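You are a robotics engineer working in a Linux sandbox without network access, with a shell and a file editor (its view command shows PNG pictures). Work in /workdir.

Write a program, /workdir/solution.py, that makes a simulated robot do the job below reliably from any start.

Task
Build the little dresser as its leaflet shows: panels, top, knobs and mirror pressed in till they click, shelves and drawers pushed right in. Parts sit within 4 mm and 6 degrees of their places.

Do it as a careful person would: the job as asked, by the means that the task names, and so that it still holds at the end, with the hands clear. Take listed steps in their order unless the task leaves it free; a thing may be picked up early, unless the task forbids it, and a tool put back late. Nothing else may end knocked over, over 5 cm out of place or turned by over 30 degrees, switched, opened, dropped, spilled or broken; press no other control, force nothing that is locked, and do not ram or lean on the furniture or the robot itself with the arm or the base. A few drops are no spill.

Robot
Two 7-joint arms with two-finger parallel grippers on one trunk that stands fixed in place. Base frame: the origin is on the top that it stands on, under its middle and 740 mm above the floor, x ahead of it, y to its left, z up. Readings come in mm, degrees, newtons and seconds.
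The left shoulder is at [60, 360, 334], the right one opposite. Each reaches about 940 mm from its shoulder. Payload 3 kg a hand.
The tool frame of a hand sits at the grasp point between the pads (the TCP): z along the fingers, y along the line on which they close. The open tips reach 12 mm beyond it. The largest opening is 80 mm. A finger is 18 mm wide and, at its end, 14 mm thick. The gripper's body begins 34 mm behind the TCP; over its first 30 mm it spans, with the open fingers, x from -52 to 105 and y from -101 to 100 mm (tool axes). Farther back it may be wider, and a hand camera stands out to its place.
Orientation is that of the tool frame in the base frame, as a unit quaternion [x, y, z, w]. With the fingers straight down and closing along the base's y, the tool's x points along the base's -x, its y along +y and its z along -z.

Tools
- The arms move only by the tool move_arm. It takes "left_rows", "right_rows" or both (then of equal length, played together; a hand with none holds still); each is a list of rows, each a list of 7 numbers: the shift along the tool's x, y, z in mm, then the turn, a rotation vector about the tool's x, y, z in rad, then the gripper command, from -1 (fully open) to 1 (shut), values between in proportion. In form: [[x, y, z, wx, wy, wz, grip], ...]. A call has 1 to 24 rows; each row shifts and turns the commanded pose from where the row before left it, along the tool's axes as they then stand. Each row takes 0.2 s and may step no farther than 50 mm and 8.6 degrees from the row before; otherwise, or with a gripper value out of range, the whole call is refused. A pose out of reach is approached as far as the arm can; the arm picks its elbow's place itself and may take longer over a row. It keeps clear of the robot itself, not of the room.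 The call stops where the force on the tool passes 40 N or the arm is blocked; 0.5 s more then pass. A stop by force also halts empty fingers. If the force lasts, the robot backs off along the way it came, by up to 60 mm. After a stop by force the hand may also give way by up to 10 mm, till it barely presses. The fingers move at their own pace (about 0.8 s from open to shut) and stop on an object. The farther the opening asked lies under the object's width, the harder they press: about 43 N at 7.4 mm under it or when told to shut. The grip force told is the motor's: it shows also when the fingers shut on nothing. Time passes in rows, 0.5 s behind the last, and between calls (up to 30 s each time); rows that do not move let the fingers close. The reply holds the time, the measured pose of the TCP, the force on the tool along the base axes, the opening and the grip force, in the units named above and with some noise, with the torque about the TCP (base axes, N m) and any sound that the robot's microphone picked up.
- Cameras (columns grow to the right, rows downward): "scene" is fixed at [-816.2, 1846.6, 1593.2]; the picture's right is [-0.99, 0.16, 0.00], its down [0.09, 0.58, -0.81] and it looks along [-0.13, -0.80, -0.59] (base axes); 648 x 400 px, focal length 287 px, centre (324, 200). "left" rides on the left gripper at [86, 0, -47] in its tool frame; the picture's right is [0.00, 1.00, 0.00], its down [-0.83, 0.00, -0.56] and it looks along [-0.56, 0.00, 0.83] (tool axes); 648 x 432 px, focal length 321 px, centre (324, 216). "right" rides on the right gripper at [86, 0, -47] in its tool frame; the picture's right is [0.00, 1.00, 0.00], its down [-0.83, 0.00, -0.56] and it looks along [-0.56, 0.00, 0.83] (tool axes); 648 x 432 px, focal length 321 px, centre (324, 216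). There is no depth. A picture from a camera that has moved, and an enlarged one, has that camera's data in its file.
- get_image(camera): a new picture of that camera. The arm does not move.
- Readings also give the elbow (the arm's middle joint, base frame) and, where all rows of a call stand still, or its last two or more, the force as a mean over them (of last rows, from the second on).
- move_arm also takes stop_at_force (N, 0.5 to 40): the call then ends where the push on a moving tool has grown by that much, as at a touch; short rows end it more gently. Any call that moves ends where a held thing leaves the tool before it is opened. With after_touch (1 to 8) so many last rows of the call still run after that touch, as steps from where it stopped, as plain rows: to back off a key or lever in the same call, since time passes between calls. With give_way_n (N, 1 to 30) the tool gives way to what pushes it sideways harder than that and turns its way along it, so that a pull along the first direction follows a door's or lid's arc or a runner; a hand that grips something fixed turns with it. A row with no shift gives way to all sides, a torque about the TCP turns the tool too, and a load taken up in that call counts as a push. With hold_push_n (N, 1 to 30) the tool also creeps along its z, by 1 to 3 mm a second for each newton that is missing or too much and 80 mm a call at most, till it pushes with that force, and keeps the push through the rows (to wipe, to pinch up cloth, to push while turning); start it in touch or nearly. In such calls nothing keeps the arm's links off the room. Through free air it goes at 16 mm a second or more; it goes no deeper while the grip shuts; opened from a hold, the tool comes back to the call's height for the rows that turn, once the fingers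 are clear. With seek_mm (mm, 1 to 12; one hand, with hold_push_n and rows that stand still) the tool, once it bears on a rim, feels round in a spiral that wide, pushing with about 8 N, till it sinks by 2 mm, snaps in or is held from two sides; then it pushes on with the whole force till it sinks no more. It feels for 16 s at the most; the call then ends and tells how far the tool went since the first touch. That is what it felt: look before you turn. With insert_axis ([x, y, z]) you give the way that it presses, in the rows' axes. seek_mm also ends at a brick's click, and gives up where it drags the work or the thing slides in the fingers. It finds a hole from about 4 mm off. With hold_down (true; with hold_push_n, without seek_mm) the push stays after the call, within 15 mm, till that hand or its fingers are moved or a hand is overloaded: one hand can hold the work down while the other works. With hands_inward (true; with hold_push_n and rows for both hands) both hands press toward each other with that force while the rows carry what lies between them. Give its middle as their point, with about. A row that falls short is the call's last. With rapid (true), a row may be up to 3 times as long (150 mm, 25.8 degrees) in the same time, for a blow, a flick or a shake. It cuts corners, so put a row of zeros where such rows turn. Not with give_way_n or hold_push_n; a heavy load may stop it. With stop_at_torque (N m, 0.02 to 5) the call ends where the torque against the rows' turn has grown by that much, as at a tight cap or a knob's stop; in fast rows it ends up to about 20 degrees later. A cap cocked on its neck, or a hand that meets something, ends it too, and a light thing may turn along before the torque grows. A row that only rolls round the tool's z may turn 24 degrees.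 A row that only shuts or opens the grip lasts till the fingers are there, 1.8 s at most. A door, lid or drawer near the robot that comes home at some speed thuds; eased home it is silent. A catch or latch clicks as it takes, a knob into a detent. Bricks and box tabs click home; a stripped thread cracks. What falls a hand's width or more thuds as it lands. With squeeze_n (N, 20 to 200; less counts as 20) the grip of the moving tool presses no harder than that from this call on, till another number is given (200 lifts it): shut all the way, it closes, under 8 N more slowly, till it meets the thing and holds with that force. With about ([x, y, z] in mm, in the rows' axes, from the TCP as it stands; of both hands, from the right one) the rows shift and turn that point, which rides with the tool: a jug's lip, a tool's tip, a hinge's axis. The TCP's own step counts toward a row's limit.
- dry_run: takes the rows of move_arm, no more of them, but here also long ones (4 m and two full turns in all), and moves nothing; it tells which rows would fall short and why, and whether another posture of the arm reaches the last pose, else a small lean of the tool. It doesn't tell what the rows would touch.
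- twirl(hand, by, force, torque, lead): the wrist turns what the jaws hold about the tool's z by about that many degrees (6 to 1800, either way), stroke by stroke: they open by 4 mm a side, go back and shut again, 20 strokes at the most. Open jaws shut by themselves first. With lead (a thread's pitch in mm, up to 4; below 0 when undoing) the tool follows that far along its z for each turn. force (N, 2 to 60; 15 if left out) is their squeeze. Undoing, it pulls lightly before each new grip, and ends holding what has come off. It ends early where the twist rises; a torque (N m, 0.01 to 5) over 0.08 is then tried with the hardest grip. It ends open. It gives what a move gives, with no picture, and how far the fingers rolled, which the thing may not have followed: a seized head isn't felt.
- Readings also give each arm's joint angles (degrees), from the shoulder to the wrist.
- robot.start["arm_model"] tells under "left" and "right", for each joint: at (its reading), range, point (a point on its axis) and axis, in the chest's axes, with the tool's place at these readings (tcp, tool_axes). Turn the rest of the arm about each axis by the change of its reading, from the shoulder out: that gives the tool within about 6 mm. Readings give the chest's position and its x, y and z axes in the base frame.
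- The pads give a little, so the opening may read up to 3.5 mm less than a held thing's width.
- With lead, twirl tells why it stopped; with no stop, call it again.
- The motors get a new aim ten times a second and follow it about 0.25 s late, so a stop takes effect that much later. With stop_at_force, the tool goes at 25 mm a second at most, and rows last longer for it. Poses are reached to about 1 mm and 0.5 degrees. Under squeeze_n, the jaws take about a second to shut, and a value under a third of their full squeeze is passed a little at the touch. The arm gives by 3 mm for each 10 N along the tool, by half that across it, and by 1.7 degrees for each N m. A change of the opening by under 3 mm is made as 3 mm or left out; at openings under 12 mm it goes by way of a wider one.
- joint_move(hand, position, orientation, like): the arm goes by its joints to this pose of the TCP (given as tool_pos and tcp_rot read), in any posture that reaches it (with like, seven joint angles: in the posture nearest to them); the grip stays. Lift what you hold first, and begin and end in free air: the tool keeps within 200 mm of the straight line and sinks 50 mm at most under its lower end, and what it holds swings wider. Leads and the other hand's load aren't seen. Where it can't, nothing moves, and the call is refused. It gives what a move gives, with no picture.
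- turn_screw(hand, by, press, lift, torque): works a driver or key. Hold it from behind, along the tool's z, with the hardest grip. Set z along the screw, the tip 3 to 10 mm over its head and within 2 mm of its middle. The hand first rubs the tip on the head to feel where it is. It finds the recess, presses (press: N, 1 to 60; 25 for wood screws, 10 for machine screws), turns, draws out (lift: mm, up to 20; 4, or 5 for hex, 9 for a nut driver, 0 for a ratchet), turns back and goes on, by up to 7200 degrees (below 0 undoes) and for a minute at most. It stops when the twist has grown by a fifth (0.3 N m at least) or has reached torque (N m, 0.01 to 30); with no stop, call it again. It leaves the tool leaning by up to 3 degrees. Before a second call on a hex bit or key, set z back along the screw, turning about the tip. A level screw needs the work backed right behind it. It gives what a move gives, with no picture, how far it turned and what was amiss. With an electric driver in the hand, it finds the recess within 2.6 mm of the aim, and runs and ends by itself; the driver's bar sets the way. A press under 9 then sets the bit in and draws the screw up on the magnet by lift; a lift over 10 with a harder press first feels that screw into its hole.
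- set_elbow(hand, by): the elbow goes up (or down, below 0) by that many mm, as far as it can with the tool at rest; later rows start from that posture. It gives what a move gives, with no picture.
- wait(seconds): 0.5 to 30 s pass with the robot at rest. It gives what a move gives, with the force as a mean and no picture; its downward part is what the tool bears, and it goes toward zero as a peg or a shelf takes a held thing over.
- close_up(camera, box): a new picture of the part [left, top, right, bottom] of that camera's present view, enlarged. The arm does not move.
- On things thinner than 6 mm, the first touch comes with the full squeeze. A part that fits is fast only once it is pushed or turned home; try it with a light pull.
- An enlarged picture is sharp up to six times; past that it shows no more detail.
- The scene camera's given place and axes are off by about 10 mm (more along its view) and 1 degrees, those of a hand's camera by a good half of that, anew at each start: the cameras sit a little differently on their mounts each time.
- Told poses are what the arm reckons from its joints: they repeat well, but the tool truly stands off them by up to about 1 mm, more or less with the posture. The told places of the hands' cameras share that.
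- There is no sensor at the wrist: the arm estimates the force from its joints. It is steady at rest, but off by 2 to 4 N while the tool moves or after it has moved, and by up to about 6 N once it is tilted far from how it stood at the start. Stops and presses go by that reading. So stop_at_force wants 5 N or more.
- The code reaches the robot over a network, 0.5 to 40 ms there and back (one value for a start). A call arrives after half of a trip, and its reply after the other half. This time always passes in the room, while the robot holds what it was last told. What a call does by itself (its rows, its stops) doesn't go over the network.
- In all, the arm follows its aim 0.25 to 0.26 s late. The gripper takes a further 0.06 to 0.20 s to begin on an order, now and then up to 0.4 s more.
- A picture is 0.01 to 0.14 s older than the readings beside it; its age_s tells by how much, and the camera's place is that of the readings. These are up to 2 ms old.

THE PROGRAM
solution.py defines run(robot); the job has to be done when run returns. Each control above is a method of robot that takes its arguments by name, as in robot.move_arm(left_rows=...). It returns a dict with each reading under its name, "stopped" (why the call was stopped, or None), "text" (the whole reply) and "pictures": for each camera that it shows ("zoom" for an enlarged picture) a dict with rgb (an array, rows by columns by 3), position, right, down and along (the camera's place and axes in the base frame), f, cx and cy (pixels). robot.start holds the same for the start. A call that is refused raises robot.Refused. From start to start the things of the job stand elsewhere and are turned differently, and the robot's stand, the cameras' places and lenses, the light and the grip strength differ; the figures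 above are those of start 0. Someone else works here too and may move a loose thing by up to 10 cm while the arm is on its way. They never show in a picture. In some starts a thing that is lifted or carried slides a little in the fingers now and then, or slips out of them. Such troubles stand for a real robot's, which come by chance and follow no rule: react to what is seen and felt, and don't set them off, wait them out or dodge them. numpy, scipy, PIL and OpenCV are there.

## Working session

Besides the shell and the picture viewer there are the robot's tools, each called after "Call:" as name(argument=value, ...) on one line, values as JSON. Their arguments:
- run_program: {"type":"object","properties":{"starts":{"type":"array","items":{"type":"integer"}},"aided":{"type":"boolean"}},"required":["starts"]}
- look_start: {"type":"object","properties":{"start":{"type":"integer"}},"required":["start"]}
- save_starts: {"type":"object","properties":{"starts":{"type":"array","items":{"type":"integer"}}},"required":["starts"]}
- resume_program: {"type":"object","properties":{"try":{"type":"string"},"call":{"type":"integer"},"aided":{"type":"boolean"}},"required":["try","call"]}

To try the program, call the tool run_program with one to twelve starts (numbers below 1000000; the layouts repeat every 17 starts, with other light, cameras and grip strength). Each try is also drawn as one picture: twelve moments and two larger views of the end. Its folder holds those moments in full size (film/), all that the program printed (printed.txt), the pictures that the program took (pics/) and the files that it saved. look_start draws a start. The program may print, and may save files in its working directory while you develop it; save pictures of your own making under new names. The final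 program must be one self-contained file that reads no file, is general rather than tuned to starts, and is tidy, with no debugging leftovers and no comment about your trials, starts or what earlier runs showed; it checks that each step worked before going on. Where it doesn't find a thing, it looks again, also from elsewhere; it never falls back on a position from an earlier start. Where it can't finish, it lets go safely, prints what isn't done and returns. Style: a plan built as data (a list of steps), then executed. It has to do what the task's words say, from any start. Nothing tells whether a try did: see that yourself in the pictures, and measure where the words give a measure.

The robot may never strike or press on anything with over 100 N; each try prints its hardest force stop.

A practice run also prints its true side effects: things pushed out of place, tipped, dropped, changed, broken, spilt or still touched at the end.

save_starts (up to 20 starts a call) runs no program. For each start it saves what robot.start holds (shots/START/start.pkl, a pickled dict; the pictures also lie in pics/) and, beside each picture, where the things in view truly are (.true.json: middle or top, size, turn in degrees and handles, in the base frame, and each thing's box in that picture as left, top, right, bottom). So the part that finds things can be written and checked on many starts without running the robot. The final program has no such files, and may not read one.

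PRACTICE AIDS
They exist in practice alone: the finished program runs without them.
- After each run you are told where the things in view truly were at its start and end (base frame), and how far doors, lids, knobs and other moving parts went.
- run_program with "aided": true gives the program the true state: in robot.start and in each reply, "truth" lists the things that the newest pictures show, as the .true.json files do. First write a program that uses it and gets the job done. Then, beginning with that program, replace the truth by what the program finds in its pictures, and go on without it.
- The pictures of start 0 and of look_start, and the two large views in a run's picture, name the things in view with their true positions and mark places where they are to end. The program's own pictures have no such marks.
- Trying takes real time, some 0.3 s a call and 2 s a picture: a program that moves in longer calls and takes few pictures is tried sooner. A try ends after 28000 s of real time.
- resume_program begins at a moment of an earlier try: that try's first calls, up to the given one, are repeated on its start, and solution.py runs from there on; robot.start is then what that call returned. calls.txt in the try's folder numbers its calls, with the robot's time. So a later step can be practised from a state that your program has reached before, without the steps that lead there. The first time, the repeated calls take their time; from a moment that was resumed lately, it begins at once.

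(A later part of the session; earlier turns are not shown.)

```bash
cd /workdir && cat cfg.json && wc -l src/*.py && cat src/stock.py
```

```text
{"last":99}
   152 src/edge.py
   326 src/hand.py
   102 src/head.py
  1156 src/job.py
   202 src/kin.py
   147 src/kit.py
    12 src/main.py
   172 src/see.py
   329 src/stock.py
  2598 total


# ---------------------------------------------------------------- what lies on the table

LYING_DRAWER, STANDING_DRAWER = turn("x", 90) @ shift(z=44.45), shift(0, -18.5, 88.9)
LYING_KNOB, KNOB_HOLES = shift(z=8) @ turn("x", 90) @ shift(z=-4), [shift(0, y, 18) for y in (-50, 0, 50)]
UPENDED_SHELF, UPENDED_DRAWER = shift(z=88) @ DOWN, shift(y=37) @ turn("z", 180)
COLOURS = {"plinth": "blue", "back": "blue", "side": "blue", "top": "blue", "shelf": "pink", "drawer": "white", "knob": "gold",
           "mirror": "gold grey", "knob block": "brown", "panel block": "brown", "leaflet": "blue pink white gold brown"}
BLOCK_SLOTS = [("back", shift(0, 102.5, 19)), ("side", shift(0, 61.5, 19)), ("side", shift(0, 20.5, 19)),
               ("shelf", shift(0, -20.5, 5)), ("shelf", shift(0, -61.5, 5)), ("mirror", shift(0, -102.5, 19))]
BOARD = [("blue", (2, 18), patch(span(68), span(54)))]
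PATTERNS = {
    "leaflet": [("white brown blue pink gold", (0,), [(span(230), (-115, 0), -1), (span(210), (-97, 90), 1)]),
                ("white", (0,), [(span(210), (-112, -97), -1), (span(210), (-97, -75), 1)])],
    "plinth": BOARD, "top": BOARD,
    "drawer": [("white", (33,), patch(span(53), span(46), 20))],
    "knob block": [("brown", (3, 17), patch(span(20), span(72)))],
    "panel block": [("brown pink blue gold", (0, 19), patch(span(66), span(118)))]}


def steepest(views, T):
    """The view that shows a place best."""
    def merit(view):
        ring = apply(shift(*T[:2, 3]), [(x, y, 20) for x in (-60, 0, 60) for y in (-60, 0, 60)])
        seen = view.inside(view.project(ring)) & ~hidden(view.T[:3, 3], ring, view.blinds)
        return seen.mean() - 0.3 * np.linalg.norm((view.T - T)[:2, 3]) / view.T[2, 3]
    return max(views, key=merit)


def settled(shape, T, rest, turns, views, others=(), doubt=5.0, swing=3.0):
    """The best fit of a shape that rests on the table at about T, turned by any of turns."""
    fits = [Fit(shape, T @ turn("z", a) @ rest, [steepest(views, T)], (doubt, doubt, 0, 0, 0, swing), others, inv(rest)) for a in turns]
    return max(fits, key=lambda fit: fit.score)


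def bedded(shape, T, angle=2.0, gap=2.0):
    """The pose T, made to rest squarely on the table if it does so within angle and gap. A round shape is turned to have its y up."""
    if shape.round:
        T, angle = T @ turn("z", np.degrees(np.arctan2(-T[2, 0], T[2, 1]))), max(angle, 9)
    up = np.rint(0.7 * T[2, :3])
    lowest = lambda T: apply(T, shape.boxes.reshape(-1, 3))[:, 2].min() - 0.8 * shape.round
    if up @ T[2, :3] < np.cos(np.radians(angle)) or lowest(T) > gap:
        return T
    righting = Rot.from_rotvec(unit(np.cross(up, T[2, :3]) + 1e-9) * np.arccos(min(up @ T[2, :3], 1)))
    T = T @ shift(*shape.middle) @ pose(R=righting.as_matrix())
    return shift(z=-lowest(T @ shift(*-shape.middle))) @ T @ shift(*-shape.middle)


def locate(shape, views, alike, others, line, hints):
    """The best fit of a shape in any attitude, near a line of sight or as one of hints has it. All views but the first are enlarged."""
    def best(starts, spread, count):
        fits = [Fit(shape, T, views, np.resize(spread, 6), others, inv(T) @ shift(*apply(T, shape.middle))) for T in starts]
        return sorted(fits, key=lambda fit: -fit.proof)[:count]

    def resting(T, turns):
        T = bedded(shape, T, 30, 40)
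        return [bedded(shape, T @ shift(*shape.middle) @ R @ shift(*-shape.middle), 30, 40) for R in turns]
    starts, faces = guesses(shape, views[1:] or views, alike, others, line), [pose(R=R) for R in Rot.create_group("O").as_matrix()]
    fits = best(starts + hints, 3, 3)
    fits += best([fit.T for fit in fits] + [T for fit in fits for T in resting(fit.T, faces) if T[2, :3] @ fit.T[2, :3] > 0.85], 4, 2)
    if max(fit.score for fit in fits) < 0.55:
        fits += best([fit.T for fit in best([T for start in starts[:8:4] for T in resting(start, faces)], (8, 8, 0, 0, 0, 5), 4)], 3, 2)
    return max(fits + best([fit.T for fit in fits], 1.5, 1), key=lambda fit: fit.proof)


class Missing(Trouble):
    """A thing is not where it was. places: where else it may be."""

    def __init__(self, thing, *places):
        super().__init__(f"the {thing.name} is not where it was")
        self.thing, self.places = thing, places


SURVEY = {"left": [(330, 130), (470, 420), (360, 720)], "right": [(330, -130), (470, -400)]}
CALIBRATION = [(-100, 0, 0, 190), (0, 0, 0, 190), (100, 0, 0, 190), (50, -90, 90, 300), (-50, -90, -90, 300)]
SHAPES = {"plinth": PLINTH, "top": TOP, "back": BACK, "side": SIDE, "shelf": SHELF, "drawer": DRAWER, "knob": KNOB, "mirror": MIRROR,
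          "leaflet": LEAFLET, "panel block": PANEL_BLOCK, "knob block": KNOB_BLOCK}


class Scout(Cell):
    """Finds the kit, and keeps what is known of it up to date."""

    def add(self, name, T, parent=None):
        self.room.things.append(Thing(name, SHAPES[name], T, parent))
        return self.room.things[-1]

    def all(self, name):
        return [thing for thing in self.room.things if thing.name == name]

    def survey(self):
        """Looks the table over, calibrates the cameras and takes stock."""
        views = {hand: [] for hand in self.hands}
        for hand in self.hands:
            hand.glide(shift(z=max(0, 380 - hand.T[2, 3])) @ hand.T, stop_at_force=25)
        unknown = Shape().solid((100, 770), span(1500), (0, 200)).solid((360, 770), span(1500), (0, 270))
        for aside in ((0, 0), (-70, 90), (50, -90)):
            self.room.things[2:] = [Thing("unknown", unknown, HERE)]
            for hand in self.hands:
                hand.other.park()
                views[hand] += [hand.look() for place in SURVEY[hand.name] if hand.overlook(*np.add(place, aside), 600)]
                hand.tint = table_tint(views[hand])
                for view in views[hand]:
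                    view.tint = hand.tint
            if self.take_stock(sum(views.values(), [])):
                break
        else:
            raise Trouble("the kit is not all there")
        for hand in self.hands[::-1]:
            self.calibrate(hand)
            for view in views[hand]:
                view.remount(hand.mount)
        self.take_stock(sum(views.values(), []))
        block = self.all("knob block")[0]
        view = self.overlook(block.T[:2, 3]).look(self.room.corners(block), 20)
        fits = [settled(KNOB_BLOCK, block.T @ shift(x), HERE, (0,), [view], self.around(block)) for x in (0, -10, 10)]
        block.put(max(fits, key=lambda fit: fit.score).T)
        log("knob block", *[fit.score for fit in fits])
        for _ in KNOB_HOLES:
            self.add("knob", *self.find_knob(block))
        for drawer in self.all("drawer"):
            self.face_drawer(drawer)

    def take_stock(self, views):
        """Replaces all that is known by what the views show. Tells whether that is the whole kit."""
        del self.room.things[2:]
        for score, T in Chart(views, (0, -1000), (800, 1400), 4.0).match(PATTERNS["leaflet"], range(-120, -59, 2), 4):
            if score > 0.55:
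                fit = Fit(LEAFLET_FACE, T, views, (8, 8, 0, 0, 0, 1.5))
                self.add("leaflet", fit.T if fit.score > 0.45 else T)
        chart = Chart(views, (0, -700), (760, 1100), 3.0, self.room.bodies()[2:])
        places = lambda name, count, least: [T for score, T in chart.match(PATTERNS[name], range(0, 180, 5), count) if score > least]
        boards, drawers, knob_blocks = places("plinth", 2, 0.6), places("drawer", 3, 0.62), places("knob block", 1, 0.5)
        if len(boards) < 2 or len(drawers) < 3 or not knob_blocks:
            return False
        fits = [[settled(shape, T, HERE, (0, 180), views) for shape in (PLINTH, TOP)] for T in boards]
        plinth, top = max([(fits[0][0], fits[1][1]), (fits[1][0], fits[0][1])], key=lambda pair: pair[0].score + pair[1].score)
        self.dresser = self.add("plinth", plinth.T)
        self.add("top", top.T)
        for T in drawers:
            self.add("drawer", settled(DRAWER, T, LYING_DRAWER, (0, 180), views).T)
        self.add("knob block", settled(KNOB_BLOCK, knob_blocks[0], HERE, (0,), views).T)
        block = self.add("panel block", HERE)
        for name, T in BLOCK_SLOTS:
            self.add(name, T, block)
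        fit = self.block_on(chart, block)
        block.put(fit.T)
        self.room.chart_clutter(views, [thing.T[:2, 3] for thing in self.room.things[2:] if thing.name != "leaflet"])
        return min(fit.score + 0.05, plinth.score, top.score) > 0.55

    def block_on(self, chart, block):
        """The best fit on a chart of a block with what stands in it."""
        starts = [T @ shift(y=y) for _, T in chart.match(PATTERNS[block.name], range(0, 180, 5), 2) for y in (-41, -20, 0, 20, 41)]
        return max((settled(self.room.whole(block), T, HERE, (0, 180), chart.views, doubt=7) for T in starts), key=lambda fit: fit.score)

    def calibrate(self, hand):
        """Finds where the hand's camera truly sits, from views of one part from all round."""
        reach = lambda thing: abs(np.linalg.norm(thing.T[:2, 3] - hand.arm.points[0, :2]) - 470) + 150 * (thing.name == "drawer")
        for thing in sorted(self.all("plinth") + self.all("top") + self.all("drawer"), key=reach):
            middle = shift(*self.room.corners(thing).mean(0)[:2])
            for yaw in range(0, 360, 30):
                poses = [middle @ turn("z", yaw + a) @ shift(x, y, z) @ DOWN for a, x, y, z in CALIBRATION]
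                postures = hand.fits(poses, 80, margin=20) > 0 and hand.postures(poses)
                if postures:
                    break
            else:
                continue
            hand.enter(poses, postures)
            views = []
            for T in poses:
                hand.glide(T)
                views.append(hand.look(self.room.corners(thing), 25))
            starts = [middle @ turn("z", a) @ inv(middle) @ thing.T for a in (0, 180)]
            T = max(starts, key=lambda T: sum(Fit(thing.shape, T, [view], (10, 10, 10, 2, 2, 2)).score for view in views))
            for doubt in (10, 1.5, 0.6):
                fits = [Fit(thing.shape, T, [view], np.repeat([doubt, 0.2 * doubt], 3)) for view in views]
                hand.mount, T = calibrate([fit for fit in fits if fit.score > 0.5] or fits, T)
                for view in views:
                    view.remount(hand.mount)
            if min(Fit(thing.shape, T, [view], np.repeat([0.3, 0.05], 3)).score for view in views) > 0.6:
                return
            hand.mount = HERE
        raise Trouble(f"the {hand.name} camera could not be calibrated")

    def nearest(self, place):
        """The hands, first the one that is better placed to look at a place."""
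        return sorted(self.hands, key=lambda hand: 1000 * bool(hand.held) + abs(np.linalg.norm(place - hand.arm.points[0, :2]) - 450))

    def overlook(self, place, height=430):
        """The hand whose camera now looks down on a place."""
        for hand in self.nearest(place):
            if np.linalg.norm((hand.T @ hand.camera @ shift(z=height))[:3, 3] - (*place, 0)) < 30 or hand.overlook(*place, height):
                return hand
        raise Cramped("no camera gets there")

    def around(self, thing):
        """What may hide a thing."""
        return [(shape, T) for shape, T in self.room.bodies([thing])[2:] if apart(T, thing.T) < 350]

    def face_drawer(self, drawer):
        """Tells a drawer's front from its back, in an enlarged picture."""
        corners = self.room.corners(drawer)
        shown = lambda hand: hand.lens.inside(hand.lens.project(corners, hand.T @ hand.camera), (20, 20)).all() and hand.T[2, 3] < 450 \
            and hand.lens.project(corners, hand.T @ hand.camera)[:, 1].max() < 290
        hand = next(filter(shown, self.hands), None) or self.overlook(corners.mean(0)[:2])
        place = level(drawer.T @ inv(LYING_DRAWER))
        drawer.put(settled(DRAWER, place, LYING_DRAWER, (0, 90, 180, 270), [hand.look(corners)], self.around(drawer)).T)

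    def sweep(self, *places):
        """Hands that look down, one after the other, on these places and then all round the first."""
        ring = [places[0] + aside for aside in ((30, -110), (-60, 110), (30, 220), (-120, -60), (-60, -240))]
        for place in [*places, *ring]:
            try:
                yield self.overlook(np.clip(place, (170, -450), (520, 850))), place
            except Cramped:
                continue

    def find_knob(self, block):
        """A knob that is not yet known, in or near its block: its pose, and the block if it stands in that."""
        known, others = self.all("knob"), self.room.bodies()[2:]
        for hand, place in self.sweep(block.T[:2, 3] + (-40, 0)):
            view = hand.look(np.array([(*place, 0)]), 190)
            hiding = [(thing.shape, thing.T) for thing in self.all("leaflet") + self.all("mirror") + known]
            size = 16 * view.f / view.T[2, 3]
            gold = colours(view)["gold"] * ~silhouettes(view, hiding + view.blinds, 3)
            gold = cv2.GaussianBlur(gold.astype(np.float32), (0, 0), 0.35 * size)
            peaks = np.argwhere((gold == ndimage.maximum_filter(gold, int(1.6 * size))) & (gold > 0.12))
            peaks = [k[::-1] for k in sorted(peaks, key=lambda k: -gold[tuple(k)])[:8]]
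            for pixel in sorted(peaks, key=lambda pixel: np.linalg.norm(view.meets(pixel, 8) - block.T[:3, 3])):
                holes = [hole for hole in KNOB_HOLES if np.linalg.norm(view.project(apply(block.T @ hole, (0, 0, 8))) - pixel) < 0.6 * size]
                point = view.meets(pixel, 25 if holes else 8)
                fit = self.knob_at(point, hand.look(point[None], 22), others, *[block.T @ hole for hole in holes])
                log("knob?", point, len(holes), fit.score, fit.T[2, :3])
                if fit.score > 0.42 and all(apart(fit.T, knob.T) > 10 for knob in known):
                    return (inv(block.T) @ fit.T, block) if holes else (fit.T, None)
        raise Trouble("a knob is nowhere to be seen")

    def knob_at(self, point, view, others, hole=None):
        """The best fit of a knob in a hole of its block, or with its head at a point on the table."""
        if hole is not None:
            return Fit(KNOB, hole, [view], (2, 2, 0, 0, 0, 0), others)
        rest = LYING_KNOB @ shift(z=-2.5)
        first = settled(KNOB, shift(*point[:2]), rest, range(0, 360, 30), [view], others, 3, 12)
        second = settled(KNOB, level(first.T @ inv(rest)), rest, range(0, 360, 30), [view], others, 1.5, 12)
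        lying = max(first, second, key=lambda fit: fit.score)
        upturned = settled(KNOB, shift(*point[:2]), shift(z=14) @ DOWN, [0], [view], others, 2.5, 0)
        return upturned if upturned.score > lying.score + 0.1 else lying

    def measure(self, thing, views, doubt=3.0):
        """Corrects the place of a thing that rests on the table, with all that is fitted to it."""
        before, pivot = thing.T, inv(thing.T) @ shift(*self.room.corners(thing).mean(0))
        least = 0.42 if "knob" in thing.name or thing is self.dresser and thing.T[2, 2] < 0.5 else 0.5
        swing = 3 if thing.name == "knob" else 0.6
        search = lambda doubt: Fit(self.room.whole(thing), before, views, (doubt, doubt, 0.3, 0.1, 0.1, swing * doubt),
                                   self.around(thing), pivot)
        fit = search(doubt)
        if fit.score < 0.6:
            fit = max(fit, search(9), key=lambda other: other.score + 0.06 * (other is fit and fit.score > least))
        log("measure", thing.name, fit.score, fit.offset * fit.spread)
        if fit.score < least:
            raise Missing(thing)
        thing.put(fit.T)
        if apart(before @ pivot, fit.T @ pivot) > 9:
            raise Trouble(f"the {thing.name} has shifted")

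    def shows(self, hand, thing):
        """Whether a hand's camera looks down on enough of a thing, past what the hand holds, to measure it."""
        eye, shape = hand.T @ hand.camera, self.room.whole(thing)
        points = apply(thing.T, shape.points)
        seen = hand.lens.inside(hand.lens.project(points, eye)) & ~hidden(eye[:3, 3], points, [(shape, thing.T), *self.around(thing)])
        log("shows", thing.name, seen.sum())
        return hand.T[2, 2] < -0.45 and seen.sum() > 60

    def adjust(self, part, view, spread, starts=()):
        """Corrects how a part sits in its block or in the dresser, as it was or as one of starts has it. Tells whether it is there."""
        fit = max((Fit(part.shape, T, [view], spread, self.around(part)) for T in starts or [part.T]), key=lambda fit: fit.weight)
        log("adjust", part.name, fit.score, fit.offset * fit.spread)
        if fit.score > 0.42:
            part.put(fit.T, part.parent)
        return fit.score > 0.42

    def alike(self, thing):
        """For each colour of a thing and what is fitted to it, the other bodies that may show that."""
        names = {name for part in self.room.things[2:] if part.rides_on(thing) for name in COLOURS[part.name].split()}
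        known = [other for other in self.room.things[2:] if not other.rides_on(thing)]
        columns = [(COLUMN, shift(*hand.arm.points[0, :2])) for hand in self.hands]
        return {name: columns + [(other.shape, other.T) for other in known if name in ("grey", *COLOURS[other.name].split())]
                for name in names}

    def berths(self, thing):
        """(pose, thing) for the empty places in the blocks and in the dresser into which a thing may have fallen."""
        places = [(T, self.all("panel block")[0]) for name, T in BLOCK_SLOTS if name == thing.name]
        places += [(T, self.all("knob block")[0]) for T in KNOB_HOLES if thing.name == "knob"]
        places += [(step.seat, self.dresser) for step in PLAN if step.part == thing.name]
        return [(base.T @ T, base) for T, base in places
                if all(other is thing or apart(base.T @ T, other.T) > 12 for other in self.all(thing.name))]

    def find_again(self, thing, *places):
        """Looks for a thing that has been moved or dropped, where it was last and at these places."""
        shape, alike, others, tried = self.room.whole(thing), self.alike(thing), self.room.bodies([thing])[2:], []
        for hand, place in self.sweep(self.room.corners(thing).mean(0)[:2], *places):
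            hand.open(hand.opening if hand.held else 80)
            view = hand.look(np.array([(*place, 0)]), 150 + 2 * shape.half.max())
            lines = patches(view, alike, others, shape.half.max(), self.room.is_clutter, place)
            for line in [line for line in lines if all(np.linalg.norm(line[0] - point) > shape.half.max() / 2 for point in tried)][:2]:
                tried.append(line[0])
                hints = [T for T, _ in self.berths(thing) + [(bedded(shape, thing.T, 30, 500), None)] if apart(T, shift(*line[0])) < 150]
                if thing.name == "knob":
                    hints.append(self.knob_at(view.meets(view.project(line[0]), 8), hand.look(line[:1], 22), others).T)
                if thing.name.endswith("block"):
                    hints.append(self.block_on(Chart([view], line[0, :2] - 250, line[0, :2] + 250, 3.0, others), thing).T)
                fit = locate(shape, [view] + self.look_round(line, np.linalg.norm(shape.half) + 15), alike, others, line, hints)
                log("again", thing.name, line[0], len(fit.views), fit.score, fit.proof, untwist(fit.T))
                if fit.score > 0.5 and fit.proof > 20:
                    upended = thing.name == "shelf" and fit.T[2, 2] < 0
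                    T = bedded(shape, fit.T @ UPENDED_SHELF if upended else fit.T)
                    blocks = [base for berth, base in self.berths(thing)
                              if apart(berth, T) < 4 and T[2, 2] > 0.99 and base is not self.dresser]
                    thing.astray = not blocks
                    return thing.put(T, *blocks)
        raise Cramped(f"the {thing.name} is nowhere to be seen")

    def look_round(self, points, border):
        """Enlarged pictures of the points, from three sides if the arms get there."""
        views, target = [], points.mean(0)
        for bearing in (0, 110, -110):
            hand = next((hand for hand in self.nearest(target[:2]) if hand.watch(target, np.add(bearing, (0, -30, 30)), [68])), None)
            views += [hand.look(points, border)] if hand else []
        return views
```

```bash
cd /workdir && sed -n 1,420p src/job.py
```

```text
# ---------------------------------------------------------------- how the parts are held

# T: the tool in the part's frame. short: how far from home the fingers have to let go of the part; None if it cannot be seated so.
Grip = namedtuple("Grip", "T width opening cost short")
# spare: more grips, for a part that has been dropped. entry: how far it goes into its seat. clear: from how high it is brought in.
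Kind = namedtuple("Kind", "grips spare entry clear turns clicks")
# seat: the pose in the dresser, for a place in it. check: what else has to hold there. tumbles: the part will not stay as it is put.
Spot = namedtuple("Spot", "T seat cost check tumbles", defaults=(None, 0.0, lambda: True, False))
Option = namedtuple("Option", "cost hand grip postures spot")


def pinches(at, closings, leans, width, opening, cost=0.0, short=None, rest=HERE):
    """Grips from the +z of the frame rest, either way round. They close along its y turned by closings, and lean about that line."""
    return [Grip(inv(rest) @ shift(*at) @ turn("z", closing) @ turn("y", lean) @ DOWN @ turn("z", flip),
                 width, opening, cost + abs(lean) / 15, short)
            for closing in closings for lean in leans for flip in (0, 180)]


def boss_grips():
    """The top is seated only with the camera behind it, from where that sees the dresser."""
    return [grip._replace(short=0 if grip.T[1, 0] > 0 and grip.T[2, 0] < 0.6 else None)
            for grip in pinches((0, 24, 28), [90], LEANS, 46, 62)]


def top_grips():
    rims = [((x, y, 25), 0) for x in (0, -40, 40) for y in (-52.5, 52.5) if x or y < 0] + [((x, 0, 25), 90) for x in (-66.5, 66.5)]
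    return boss_grips() + [grip for at, closing in rims for grip in pinches(at, [closing], [0], 3, 14, 4)]


def drawer_grips():
    """By the front, to seat a drawer that stands on its back; by a side wall, aslant, to stand it so; by any wall, to move it."""
    grips = [grip for x in (0, -25, 25) for grip in pinches((x, 18.5, -5), [0], [0], 37, 52, abs(x) / 10, 20.5)]
    for x in (-50, 50):
        for z, lean in ((-34, 45), (-44, 45), (-40, 38), (-32, 52)):
            grips += pinches((x, 28, z), [90], [lean], 3, 18, abs(lean - 45) / 15 - lean / 15)
        for y in (0, -18, 25):
            grips += pinches((x, y, 27), [90], (0, -15, 15), 3, 16, 1 + abs(y) / 20, rest=LYING_DRAWER)
    for x, (y, width) in itertools.product((0, -25, 25), ((42.8, 3), (-42, 5))):
        grips += pinches((x, y, 28), [0], (0, -15, 15), width, 17, 1.5 + abs(x) / 20, rest=LYING_DRAWER)
    return grips


def knob_grips():
    """Along its axis or aslant, to seat a knob; from any side, to get a lying one out of a tight place."""
    grips = pinches((0, 0, 14.2), (0, 90, 45, 135), [0], 16, 28, short=0)
    for lean, z in ((45, 13.3), (52, 13), (60, 12.3)):
        grips += pinches((0, 7.9, z), [90], [lean], 16, 26, -2, 3)
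    grips += pinches((0, 8.2, -1), [90], [135], 16, 26, -6)
    for closing, lean, aside in itertools.product(range(0, 180, 15), (0, -20, 20), (0, -5, 5)):
        square = closing % 90 == 0
        at = apply(turn("z", closing), (aside, 0, 14.5 + abs(lean) / 8))
        grips += pinches(at, [closing], [lean], 19, 27 if closing == 90 else 32,
                         1 + abs(aside) / 4 + (closing != 90) + 2 * (not square), rest=LYING_KNOB)
    return grips


def edge_grips(z, height, width, opening, slope=0):
    """Across the edges of a plate that lies on either face, with the fingertips just off the table. height: of its middle at z."""
    rests = [shift(z=height) @ turn("x", sign * (90 + slope)) @ shift(z=-z) for sign in (1, -1)]
    return [grip for rest in rests for grip in pinches((0, 0, 12.8), [90], [0], width, opening, 2 + slope / 20, 2.5, rest)]


def face_grips(places, thickness, short):
    """By the faces of a plate that leans somewhere: places are x, z and the leans from there, for one of its halves."""
    return [grip for x, z, leans in places for sign in (-1, 1)
            for grip in pinches((sign * x, 0, z), [0], np.multiply(sign, leans), thickness, thickness + 15, 3, short)]


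def spare_panel_grips(half, thick, head):
    places = [(half - 7, 112, (0, 35, 60)), (half - 8, 105, (75, 100)), (half - 8, 62, (60, 90, 120)),
              (half - 8, 21, (90, 120)), (12, -9, (150, 180))]
    sloping = [grip for slope in (8, 14, 20, 27) for grip in edge_grips(133.5, 2.5 - slope / 10, head, head + 12, slope)]
    return edge_grips(132.7, thick / 2, head, head + 12) + sloping + face_grips(places, 5, 2.5)


def spare_drawer_grips():
    """By an end of the front, whichever way up the drawer lies; by a side wall, where it stands on its front."""
    ends = [(67.5, 7, 45), (67.5, 18.5, 45), (64.5, 18.5, 0), (67.5, 30, -45), (67.5, 18.5, -45)]
    grips = [Grip(shift(sign * x, y, -2.5) @ turn("z", -sign * (90 + lean)) @ turn("x", -90) @ DOWN @ turn("z", flip), 5, 16, 6, 30)
             for x, y, lean in ends for sign in (-1, 1) for flip in (0, 180)]
    return grips + [grip for x in (-50, 50) for grip in pinches((x, 28, -55), [90], [135], 3, 18)]


PLATES = ("back", "side", "shelf", "mirror")
LEANS = (0, -15, 15, -30, 30, -42, 42)
PANEL_GRIPS = pinches((0, 0, 104), [0], [0], 5, 18, short=0) + pinches((0, 0, 116), [0], LEANS, 5, 18, 0.7, 0)
SHELF_GRIPS = [grip for x, z in ((0, 76), (0, 82), (-30, 82), (30, 82))
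               for grip in pinches((x, 0, z), [0], LEANS, 4, 16, abs(x) / 15 + z / 8 - 9.5, 0)]
MIRROR_GRIPS = [grip for x, z in ((0, 62), (0, 72), (-16, 67), (16, 67))
                for grip in pinches((x, 0, z), [0], LEANS + (-55, 55), 6, 18, abs(x) / 4 + z / 14 - 4.4, 0)]
SPARE_SIDE_GRIPS = [grip for a in (90, -90) for z, depth, closing, width, cost in ((62, 15.2, 0, 53, 8), (-11.8, 7, 90, 70, 12))
                    for grip in pinches((0, 0, depth), [closing], [0], width, width + 10, cost, rest=turn("x", a) @ shift(z=-z))]
SPARE_SHELF_GRIPS = face_grips([(46, 78, (30, 50, 70)), (50, 60, (50, 75))], 4, 45) \
    + face_grips([(46, 70, (90,)), (46, 44, (60, 90))], 4, None)
SPARE_MIRROR_GRIPS = edge_grips(70, 3, 74, 80) + face_grips([(22, 52, (60, 85, 110)), (18, 32, (110, 140)), (0, 2, (170,))], 6, 2.5)
BLOCK_GRIPS = [grip for y in (0, -25, 25, -50, 50) for grip in pinches((0, y, 17), [90], LEANS[:3], 40, 50, abs(y) / 25)]
TIP_GRIPS = [Grip(shift(0, 23, 169) @ turn("x", lean) @ DOWN @ turn("z", -90), 46, 58, 0, None) for lean in (48, 40)]
KINDS = {"back": Kind(PANEL_GRIPS, spare_panel_grips(61.5, 5, 40), 9, 70, (0, 180), True),
         "side": Kind(PANEL_GRIPS, spare_panel_grips(44, 12, 32) + SPARE_SIDE_GRIPS, 9, 150, (0, 180), True),
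         "top": Kind(top_grips(), [], 8, 95, (0,), True),
         "shelf": Kind(SHELF_GRIPS, SPARE_SHELF_GRIPS, 88, 150, (0, 180), False),
         "drawer": Kind(drawer_grips(), spare_drawer_grips(), 84, 150, (0,), False),
         "knob": Kind(knob_grips(), [], 8, 70, range(0, 360, 30), True),
         "mirror": Kind(MIRROR_GRIPS, SPARE_MIRROR_GRIPS, 12, 80, (0, 180), True),
         "knob block": Kind(BLOCK_GRIPS, [], 0, 0, (), False)}


def tipped(angle):
    """The dresser tipped about the lower edge of its back. Where it leans too far to wedge, that edge slides forward to save room."""
    return shift(y=np.interp(angle, (60, 90), (54, -54))) @ turn("x", -angle) @ shift(y=-54)


def leaning(T):
    """By how many degrees the dresser is tipped back."""
    return np.degrees(np.arctan2(-T[2, 1], T[2, 2] + abs(T[2, 0])))


def tipping(start, end):
    """The dresser's poses while it is tipped from one angle to another, as a function of the first."""
    return lambda T: [shift(z=1.5 * (a != end)) @ T @ inv(tipped(start)) @ tipped(a) for a in np.linspace(start, end, 10)[1:]]


def lifting(height):
    return lambda T: [shift(z=height) @ T]


FLAT_SHELF, UPRIGHT_SHELF = shift(y=44, z=2) @ turn("x", 90), shift(y=42)
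BACKSTOPS = [turn("z", a) @ shift(x, -half - 44) for a, half, places in ((90, 66, (0, -35, 35, -70, 70)), (0, 118, (0,))) for x in places]
PRY_GRIPS = [Grip(inv(FLAT_SHELF) @ shift(y=-49, z=2.1) @ turn("x", 5) @ shift(y=24, z=12) @ DOWN @ turn("z", flip), 0, 48, 0, None)
             for flip in (0, 180)]


def prying(T):
    """How a fingertip moves that raises a flat shelf by one edge, as shifts of its pose T.

    It keeps pressing the other edge on a backstop that yields."""
    degrees = np.linspace(0, 89.3, 20)
    a, foot, radius = np.radians(degrees), np.interp(degrees, (0, 60), (94.5, 98)), np.interp(degrees, (50, 70), (88, 86.5))
    shifts = zip(foot - radius * np.cos(a) - 2 * np.sin(a), radius * np.sin(a) + 2 * np.cos(a) - 2)
    return [T @ inv(FLAT_SHELF) @ shift(0, y, z) @ FLAT_SHELF for y, z in shifts]


def footing(part):
    """The place on the table under the middle of a part."""
    return level(part.T @ shift(*part.shape.middle))


def edge_on(part, grip):
    """Whether a grip is on the faces of a plate, so that the hand's camera sees only its edge."""
    return part.name in PLATES and grip.width < 10


def sagging(T):
    """How a part may have slid down between the pads of a hand at T, in the tool's axes."""
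    return [shift(*far * T[2, :3] * (-1, 0, -1)) for far in (10, 20, 29)]


def handy(T, spot):
    """Whether a hand may come to a spot pointing so: down to the table, or at least level to a seat."""
    return T[2, 2] < (-0.2 if spot.seat is None else 0.05)


class Planner(Scout):
    """Chooses hands, grips and places."""

    def __init__(self, robot):
        super().__init__(robot)
        self.grips, self.failures, self.homes, self.visited, self.latest, self.origin = {}, [], {}, [], None, None

    @property
    def tilting(self):
        """Whether a hand has the dresser in a grip for tipping it."""
        return self.dresser.parent in self.hands and any(self.grips[self.dresser.parent].T is grip.T for grip in TIP_GRIPS)

    @contextmanager
    def supposing(self, part, T, parent=None):
        was = part.local, part.parent
        part.put(T, parent)
        try:
            yield
        finally:
            part.local, part.parent = was

    def load(self, part, grip):
        return [(shape, inv(grip.T) @ T) for shape, T in self.room.riders(part)]

    def lift(self, part):
        return lifting(70 if part.root is part and not (part.astray and part.name in PLATES) else 155)

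    def pick_way(self, part, grip, motion):
        """Tool poses: for the last look, at the grip, and on with the part."""
        return [part.T @ grip.T @ shift(z=-90)] + [T @ grip.T for T in [part.T] + motion(part.T)]

    def lead(self, part, spot, height):
        """The part's pose at a height over its spot. A side keeps off the back panel till it is nearly down."""
        T = spot.T if spot.seat is None else self.dresser.T @ spot.seat
        return shift(*(-6 * (part.name == "side" and height > 12) * self.dresser.T[:3, 1])) @ shift(z=height) @ T

    def place_way(self, part, grip, spot):
        """Tool poses: over the spot, where the fingers let go, and away."""
        heights = (70, 0) if spot.seat is None else (KINDS[part.name].clear, grip.short)
        way = [self.lead(part, spot, height) @ grip.T for height in heights]
        return way + [way[-1] @ shift(z=-70)]

    def pickup(self, hand, part, grip, motion, lets_go=False):
        """The option of taking a part with this hand and grip, if there is one."""
        way = self.pick_way(part, grip, motion)
        way += [way[-1] @ shift(z=-105)] * lets_go
        if min(T[2, 3] + 20 for T in way) < 0 or way[0][2, 2] > -0.2:
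            return None
        spare = hand.fits(way[:2], grip.opening, [part.root])
        spare = spare > 0 and min(spare, hand.fits(way[1:], grip.opening, [part.root], skip=[part]))
        postures = spare > 0 and hand.postures(way, self.load(part, grip), [part] * lets_go)
        return Option(grip.cost + postures[0][0] + 1 / (spare + 1), hand, grip, postures, None) if postures else None

    def placing(self, pick, part, spot):
        """The option pick, continued to a spot, if that can be done."""
        way, load = self.place_way(part, pick.grip, spot), self.load(part, pick.grip)
        if not handy(way[0], spot):
            return None
        near = [] if spot.seat is None else [self.dresser]
        spare = pick.hand.fits(way[:2], pick.grip.opening, near, load, [part])
        spare = spare > 0 and min(spare, pick.hand.fits(way[1:], pick.grip.opening, near, skip=[part]))
        postures = spare > 0 and pick.hand.postures(way, load, [part])
        return pick._replace(cost=pick.cost + postures[0][0] + spot.cost + 1 / (spare + 1), spot=spot) if postures else None

    def grips_of(self, part):
        """The grips on a part, the cheapest first. The dresser is taken by its top or, without that, by its back."""
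        if part is not self.dresser:
            return self.ranked(KINDS[part.name].grips + KINDS[part.name].spare * part.astray, part)
        fitted = {thing.name: thing.local for thing in self.room.things if thing.parent is part and thing.fitted}
        name, grips = ("top", boss_grips()) if "top" in fitted else ("back", PANEL_GRIPS)
        return self.ranked([grip._replace(T=fitted[name] @ grip.T, short=None) for grip in grips if name in fitted], part)

    def ranked(self, grips, part):
        """The grips by their cost, which is raised where one like it has just failed on this part."""
        misses = lambda grip: sum(thing is part and np.abs(untwist(inv(T) @ grip.T)).max() < 14 for thing, T in self.failures)
        return sorted((grip._replace(cost=grip.cost + 4 * misses(grip)) for grip in grips), key=lambda grip: grip.cost)

    def takeable(self, part):
        return any(self.picks(part, self.grips_of(part)))

    def picks(self, part, grips):
        """The ways of taking a part, or the one in which it is held."""
        if part.parent in self.hands:
            return [Option(0, part.parent, self.grips[part.parent]._replace(T=inv(part.local)), None, None)]
        return filter(None, (self.pickup(hand, part, grip, self.lift(part)) for grip in grips for hand in self.hands))

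    def transfer(self, part, spots, enough=99):
        """The best option of getting a part to one of the spots in one grip; the search ends with enough spots that will do."""
        found, picks = [], None
        for spot in spots:
            if picks is None:
                ending = spot.T if spot.seat is None else self.dresser.T @ spot.seat
                grips = [grip for grip in self.grips_of(part)
                         if handy(ending @ grip.T, spot) and (spot.seat is None or grip.short is not None)]
                picks = self.picks(part, grips)
            picks, these = itertools.tee(picks)
            options, tried = [], 0
            for tried, pick in enumerate(itertools.islice(these, 12), 1):
                if pick.grip.cost + spot.cost + 3.5 > min((option.cost for option in found + options), default=np.inf):
                    break
                if spot.seat is None or pick.grip.short is not None:
                    options += filter(None, [self.placing(pick, part, spot)])
            if options and spot.check():
                found.append(min(options, key=lambda option: option.cost))
            if len(found) >= enough or not tried:
                break
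        return min(found, key=lambda option: option.cost, default=None)

    def seats(self, name, seat):
        """The spots in which a part may fill a seat. A knob's is wherever its drawer has settled."""
        holes = [drawer.local @ shift(y=18.5) for drawer in self.all("drawer") if drawer.fitted and name == "knob"]
        seat = next((hole for hole in holes if apart(hole, seat) < 8), seat)
        return [Spot(None, seat @ turn("z", a)) for a in KINDS[name].turns]

    def free_spots(self, part, rest, outline, rating, check):
        """Spots where a part may be set down as rest has it, with bare table under the points outline; the best rated first."""
        x, y, yaw = np.mgrid[40:620:20, -560:960:20, 0:360:15].reshape(3, -1)
        ground, spare = self.room.ground([part, *self.hands]), np.full(len(x), 45.0)
        c, s = np.cos(np.radians(yaw)), np.sin(np.radians(yaw))
        for u, v in outline:
            spare = np.minimum(spare, ground(np.c_[x + c * u - s * v, y + s * u + c * v, 0 * c]))
            x, y, yaw, c, s, spare = (values[spare > 7] for values in (x, y, yaw, c, s, spare))
        places = np.tile(HERE, (len(x), 1, 1))
        places[:, :2] = np.transpose([[c, -s, 0 * c, x], [s, c, 0 * c, y]], (2, 0, 1))
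        costs = rating(places @ rest) + 25 / spare if len(x) else spare
        for _ in range(60):
            if not np.isfinite(costs).any():
                return
            k = costs.argmin()
            yield Spot(places[k] @ rest, None, costs[k], lambda T=places[k] @ rest: self.holds_with(part, T, check))
            costs[(np.hypot(x - x[k], y - y[k]) < 45) & (np.abs((yaw - yaw[k] + 180) % 360 - 180) < 25)] += 3
            costs[k] = np.inf

    def holds_with(self, part, T, check):
        with self.supposing(part, T):
            return bool(check())

    def remoteness(self, places, best):
        """How awkward places are for the arms: far from the best distance to either base, or close to one."""
        distances = np.array([np.linalg.norm(places - hand.arm.points[0, :2], axis=1) for hand in self.hands])
        return (((distances - best) / 130) ** 2).min(0) + (300 - distances.min(0)).clip(0) / 30

    def stages(self, part, rest, check, tumbles=False):
        """Spots where a part can be set down to be gripped anew; with room to fall over if it tumbles."""
        def rating(places):
            away = lambda T: np.linalg.norm((places - T)[:, :2, 3], axis=1)
            futile = (away(part.T) < 35) & (np.abs(places - part.T)[:, :3, :3].max((1, 2)) < 0.35) & (part.parent is None)
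            return self.remoteness(places[:, :2, 3], 520) + away(part.T) / 300 + away(self.dresser.T) / 400 \
                + 10 * futile + sum(3 * (away(T) < 80) for T in self.visited)
        outline = apply(rest, self.room.whole(part).skin(25))[:, :2]
        if tumbles:
            outline = outline.mean(0) + max(part.shape.half.max() + 15, 35) * np.mgrid[-1:1:7j, -1:1:7j].reshape(2, -1).T
        return self.free_spots(part, rest, np.unique(outline.round(-1), axis=0), rating, check)

    def push_option(self, part):
        """The best way to set the closed fingertips on a part."""
        head = (0, 18.5 * (part.name == "drawer"), 12 if part.name == "top" else self.room.whole(part).boxes[:, 1, 2].max())
        grips = pinches(np.add(head, (0, 0, 14)), (0, 90), [0], 0, 0)
        if KINDS[part.name].clicks and self.room.need:
            grips += pinches(np.add(head, (0, 0, 16.7)), [0], (-25, 25, -40, 40), 0, 0)
        options = list(filter(None, (self.pickup(hand, part, grip, lambda T: []) for hand in self.hands for grip in grips)))
        if not options:
            raise Cramped(f"no hand gets at the {part.name}")
        return min(options, key=lambda option: option.cost)

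    def tip_option(self, motion):
        options = [self.pickup(hand, self.dresser, grip, motion, True)
                   for hand in self.hands for grip in self.ranked(TIP_GRIPS, self.dresser)]
        return min(filter(None, options), key=lambda option: option.cost, default=None)

    def sites(self):
        """Spots where the dresser can be laid on its back, with all its seats in reach."""
        def rating(places):
            way = [tipped(a) @ TIP_GRIPS[0].T for a in range(0, 91, 15)]
            way = [way[0] @ shift(z=-90), *way, way[-1] @ shift(z=-90)]
            middles = (places @ tipped(90) @ shift(z=80))[:, :2, 3]
            return self.remoteness(middles, 480) + np.min([hand.screen(places, way, 58, [self.dresser]) for hand in self.hands], 0)
        outline = list(itertools.product(np.linspace(-68, 68, 6), np.linspace(-56, 120, 9)))
        return self.free_spots(self.dresser, HERE, outline, rating, self.workable)

    def workable(self):
        """Whether the dresser can be laid down where it stands, and be filled there."""
        arc = [self.dresser.T @ tipped(a) for a in (0, 30, 60, 70, 80, 90)]
        if self.room.gap(placed(arc, skin_balls(self.room.riders(self.dresser), 20)), self.room.bodies([self.dresser]), lift=50).min() < 6:
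            return False
        if arc[0][2, 2] < 0.99 or not self.tip_option(tipping(0, 90)):
            return False
        with self.supposing(self.dresser, arc[-1]):
            near = [part for part in self.loose("shelf") + self.loose("drawer") if apart(part.T, arc[-1] @ shift(z=80)) < 300]
            return all(map(self.takeable, near)) and self.fillable()

    def fillable(self):
        return all(self.reachable(step.part, step.seat) for step in FILLING if self.loose(step.part))

    def loose(self, name):
        return [part for part in self.all(name) if not part.fitted]

    def reachable(self, name, seat):
        """Whether some hand can put a part of this kind into a seat, even one that it had to take lying down."""
        part = self.loose(name)[0]
        if name == "shelf":
            return self.transfer(part, self.seats(name, seat), 1)
        picks = [Option(0, hand, grip, None, None) for grip in KINDS[name].grips if grip.short for hand in self.hands]
        return any(self.placing(pick, part, spot) for pick in picks for spot in self.seats(name, seat))

    def next_move(self, part, seat):
        """The option that seats a part or, failing that, brings it a step nearer to that."""
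        seating = lambda enough=1: self.transfer(part, self.seats(part.name, seat), enough)
        raising = lambda enough=1: self.transfer(part, self.stages(part, STANDING_DRAWER, seating), enough)
        aslant = lambda: any(self.picks(part, [grip for grip in self.grips_of(part) if 0.5 < -grip.T[2, 2] < 0.9]))
        if part.name == "drawer":
            return seating(99) or raising(2) or self.transfer(part, self.stages(part, LYING_DRAWER, aslant), 2)
        flat = shift(z=part.shape.half[1]) @ turn("x", np.copysign(90, part.T[2, 1])) @ shift(*-part.shape.middle)
        rests = {"top": HERE, "knob": shift(z=2.5 * (part.parent in self.hands)) @ LYING_KNOB, "shelf": None}
        rest = rests.get(part.name, flat if part.astray else None)
        return seating(99) or rest is not None and self.transfer(part, self.stages(part, rest, seating), 1)

    def unloading(self, part):
        """The option of leaving a part on the table anyhow, to be taken anew from where it then lies. A plate is made to fall flat."""
        for pick in itertools.islice(self.picks(part, self.grips_of(part)), 6):
            for tilt in (35, 20) if edge_on(part, pick.grip) else (0, 20):
                rest = turn("x", tilt) @ DOWN @ inv(pick.grip.T)
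                corners = apply(rest, part.shape.boxes.reshape(-1, 3))
                for spot in self.stages(part, shift(*-corners.mean(0)[:2], -corners[:, 2].min()) @ rest, lambda: True, True):
                    option = self.placing(pick, part, spot._replace(tumbles=True))
                    if option:
                        return option

    def detours(self, part, goal):
        """Places by way of which the footing of a part gets to goal, with the part clear of all else; the most direct first."""
        start, rng, bodies = footing(part), np.random.default_rng(0), self.room.bodies([part])
        outline = skin_balls([(shape, inv(start) @ part.T @ T) for shape, T in self.room.riders(part)], 15)
        for spread in range(160):
            via = shift(*rng.normal(0, spread, 2)) @ start @ turn("z", rng.normal(0, spread))
            spare = self.room.gap(placed(trace([start, via, goal], 8, 6), outline), bodies, lift=50)
            if spare.min() >= min(3, spare[0] - 1):
                yield via

    def skimming(self, option, part):
        """The option and the motion for carrying a thing to its spot just off the table, where that will do."""
        if option.spot.seat is None and not part.parent and min(part.T[2, 2], option.spot.T[2, 2]) > 0.999 and part.T[2, 3] < 2:
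            start, goal = footing(part), level(option.spot.T @ inv(part.T) @ footing(part))
            for via in itertools.islice(self.detours(part, goal), 12):
                motion = lambda T: [shift(z=12) @ place @ inv(start) @ T for place in trace([start, via, goal], 30, 8)]
                pick = self.pickup(option.hand, part, option.grip, motion, True)
                if pick:
                    return pick, motion
        return None, None

    def sliding(self, part, goal):
        """An option and its motion for sliding a flat shelf along till its footing is at goal."""
        start, face = footing(part), turn("x", 90 * np.sign(part.T[2, 1])) @ shift(z=-44)
        grips = [grip for y in (0, -22, 22) for grip in pinches((0, y, 15), [90], [0], 0, 76, rest=face)]
        grips += [grip for x in (0, -25, 25) for grip in pinches((x, 0, 15), [0], [0], 0, 52, rest=face)]
        for via in itertools.islice(self.detours(part, goal), 4):
            motion = lambda T: [place @ inv(start) @ T for place in (via, goal)]
```

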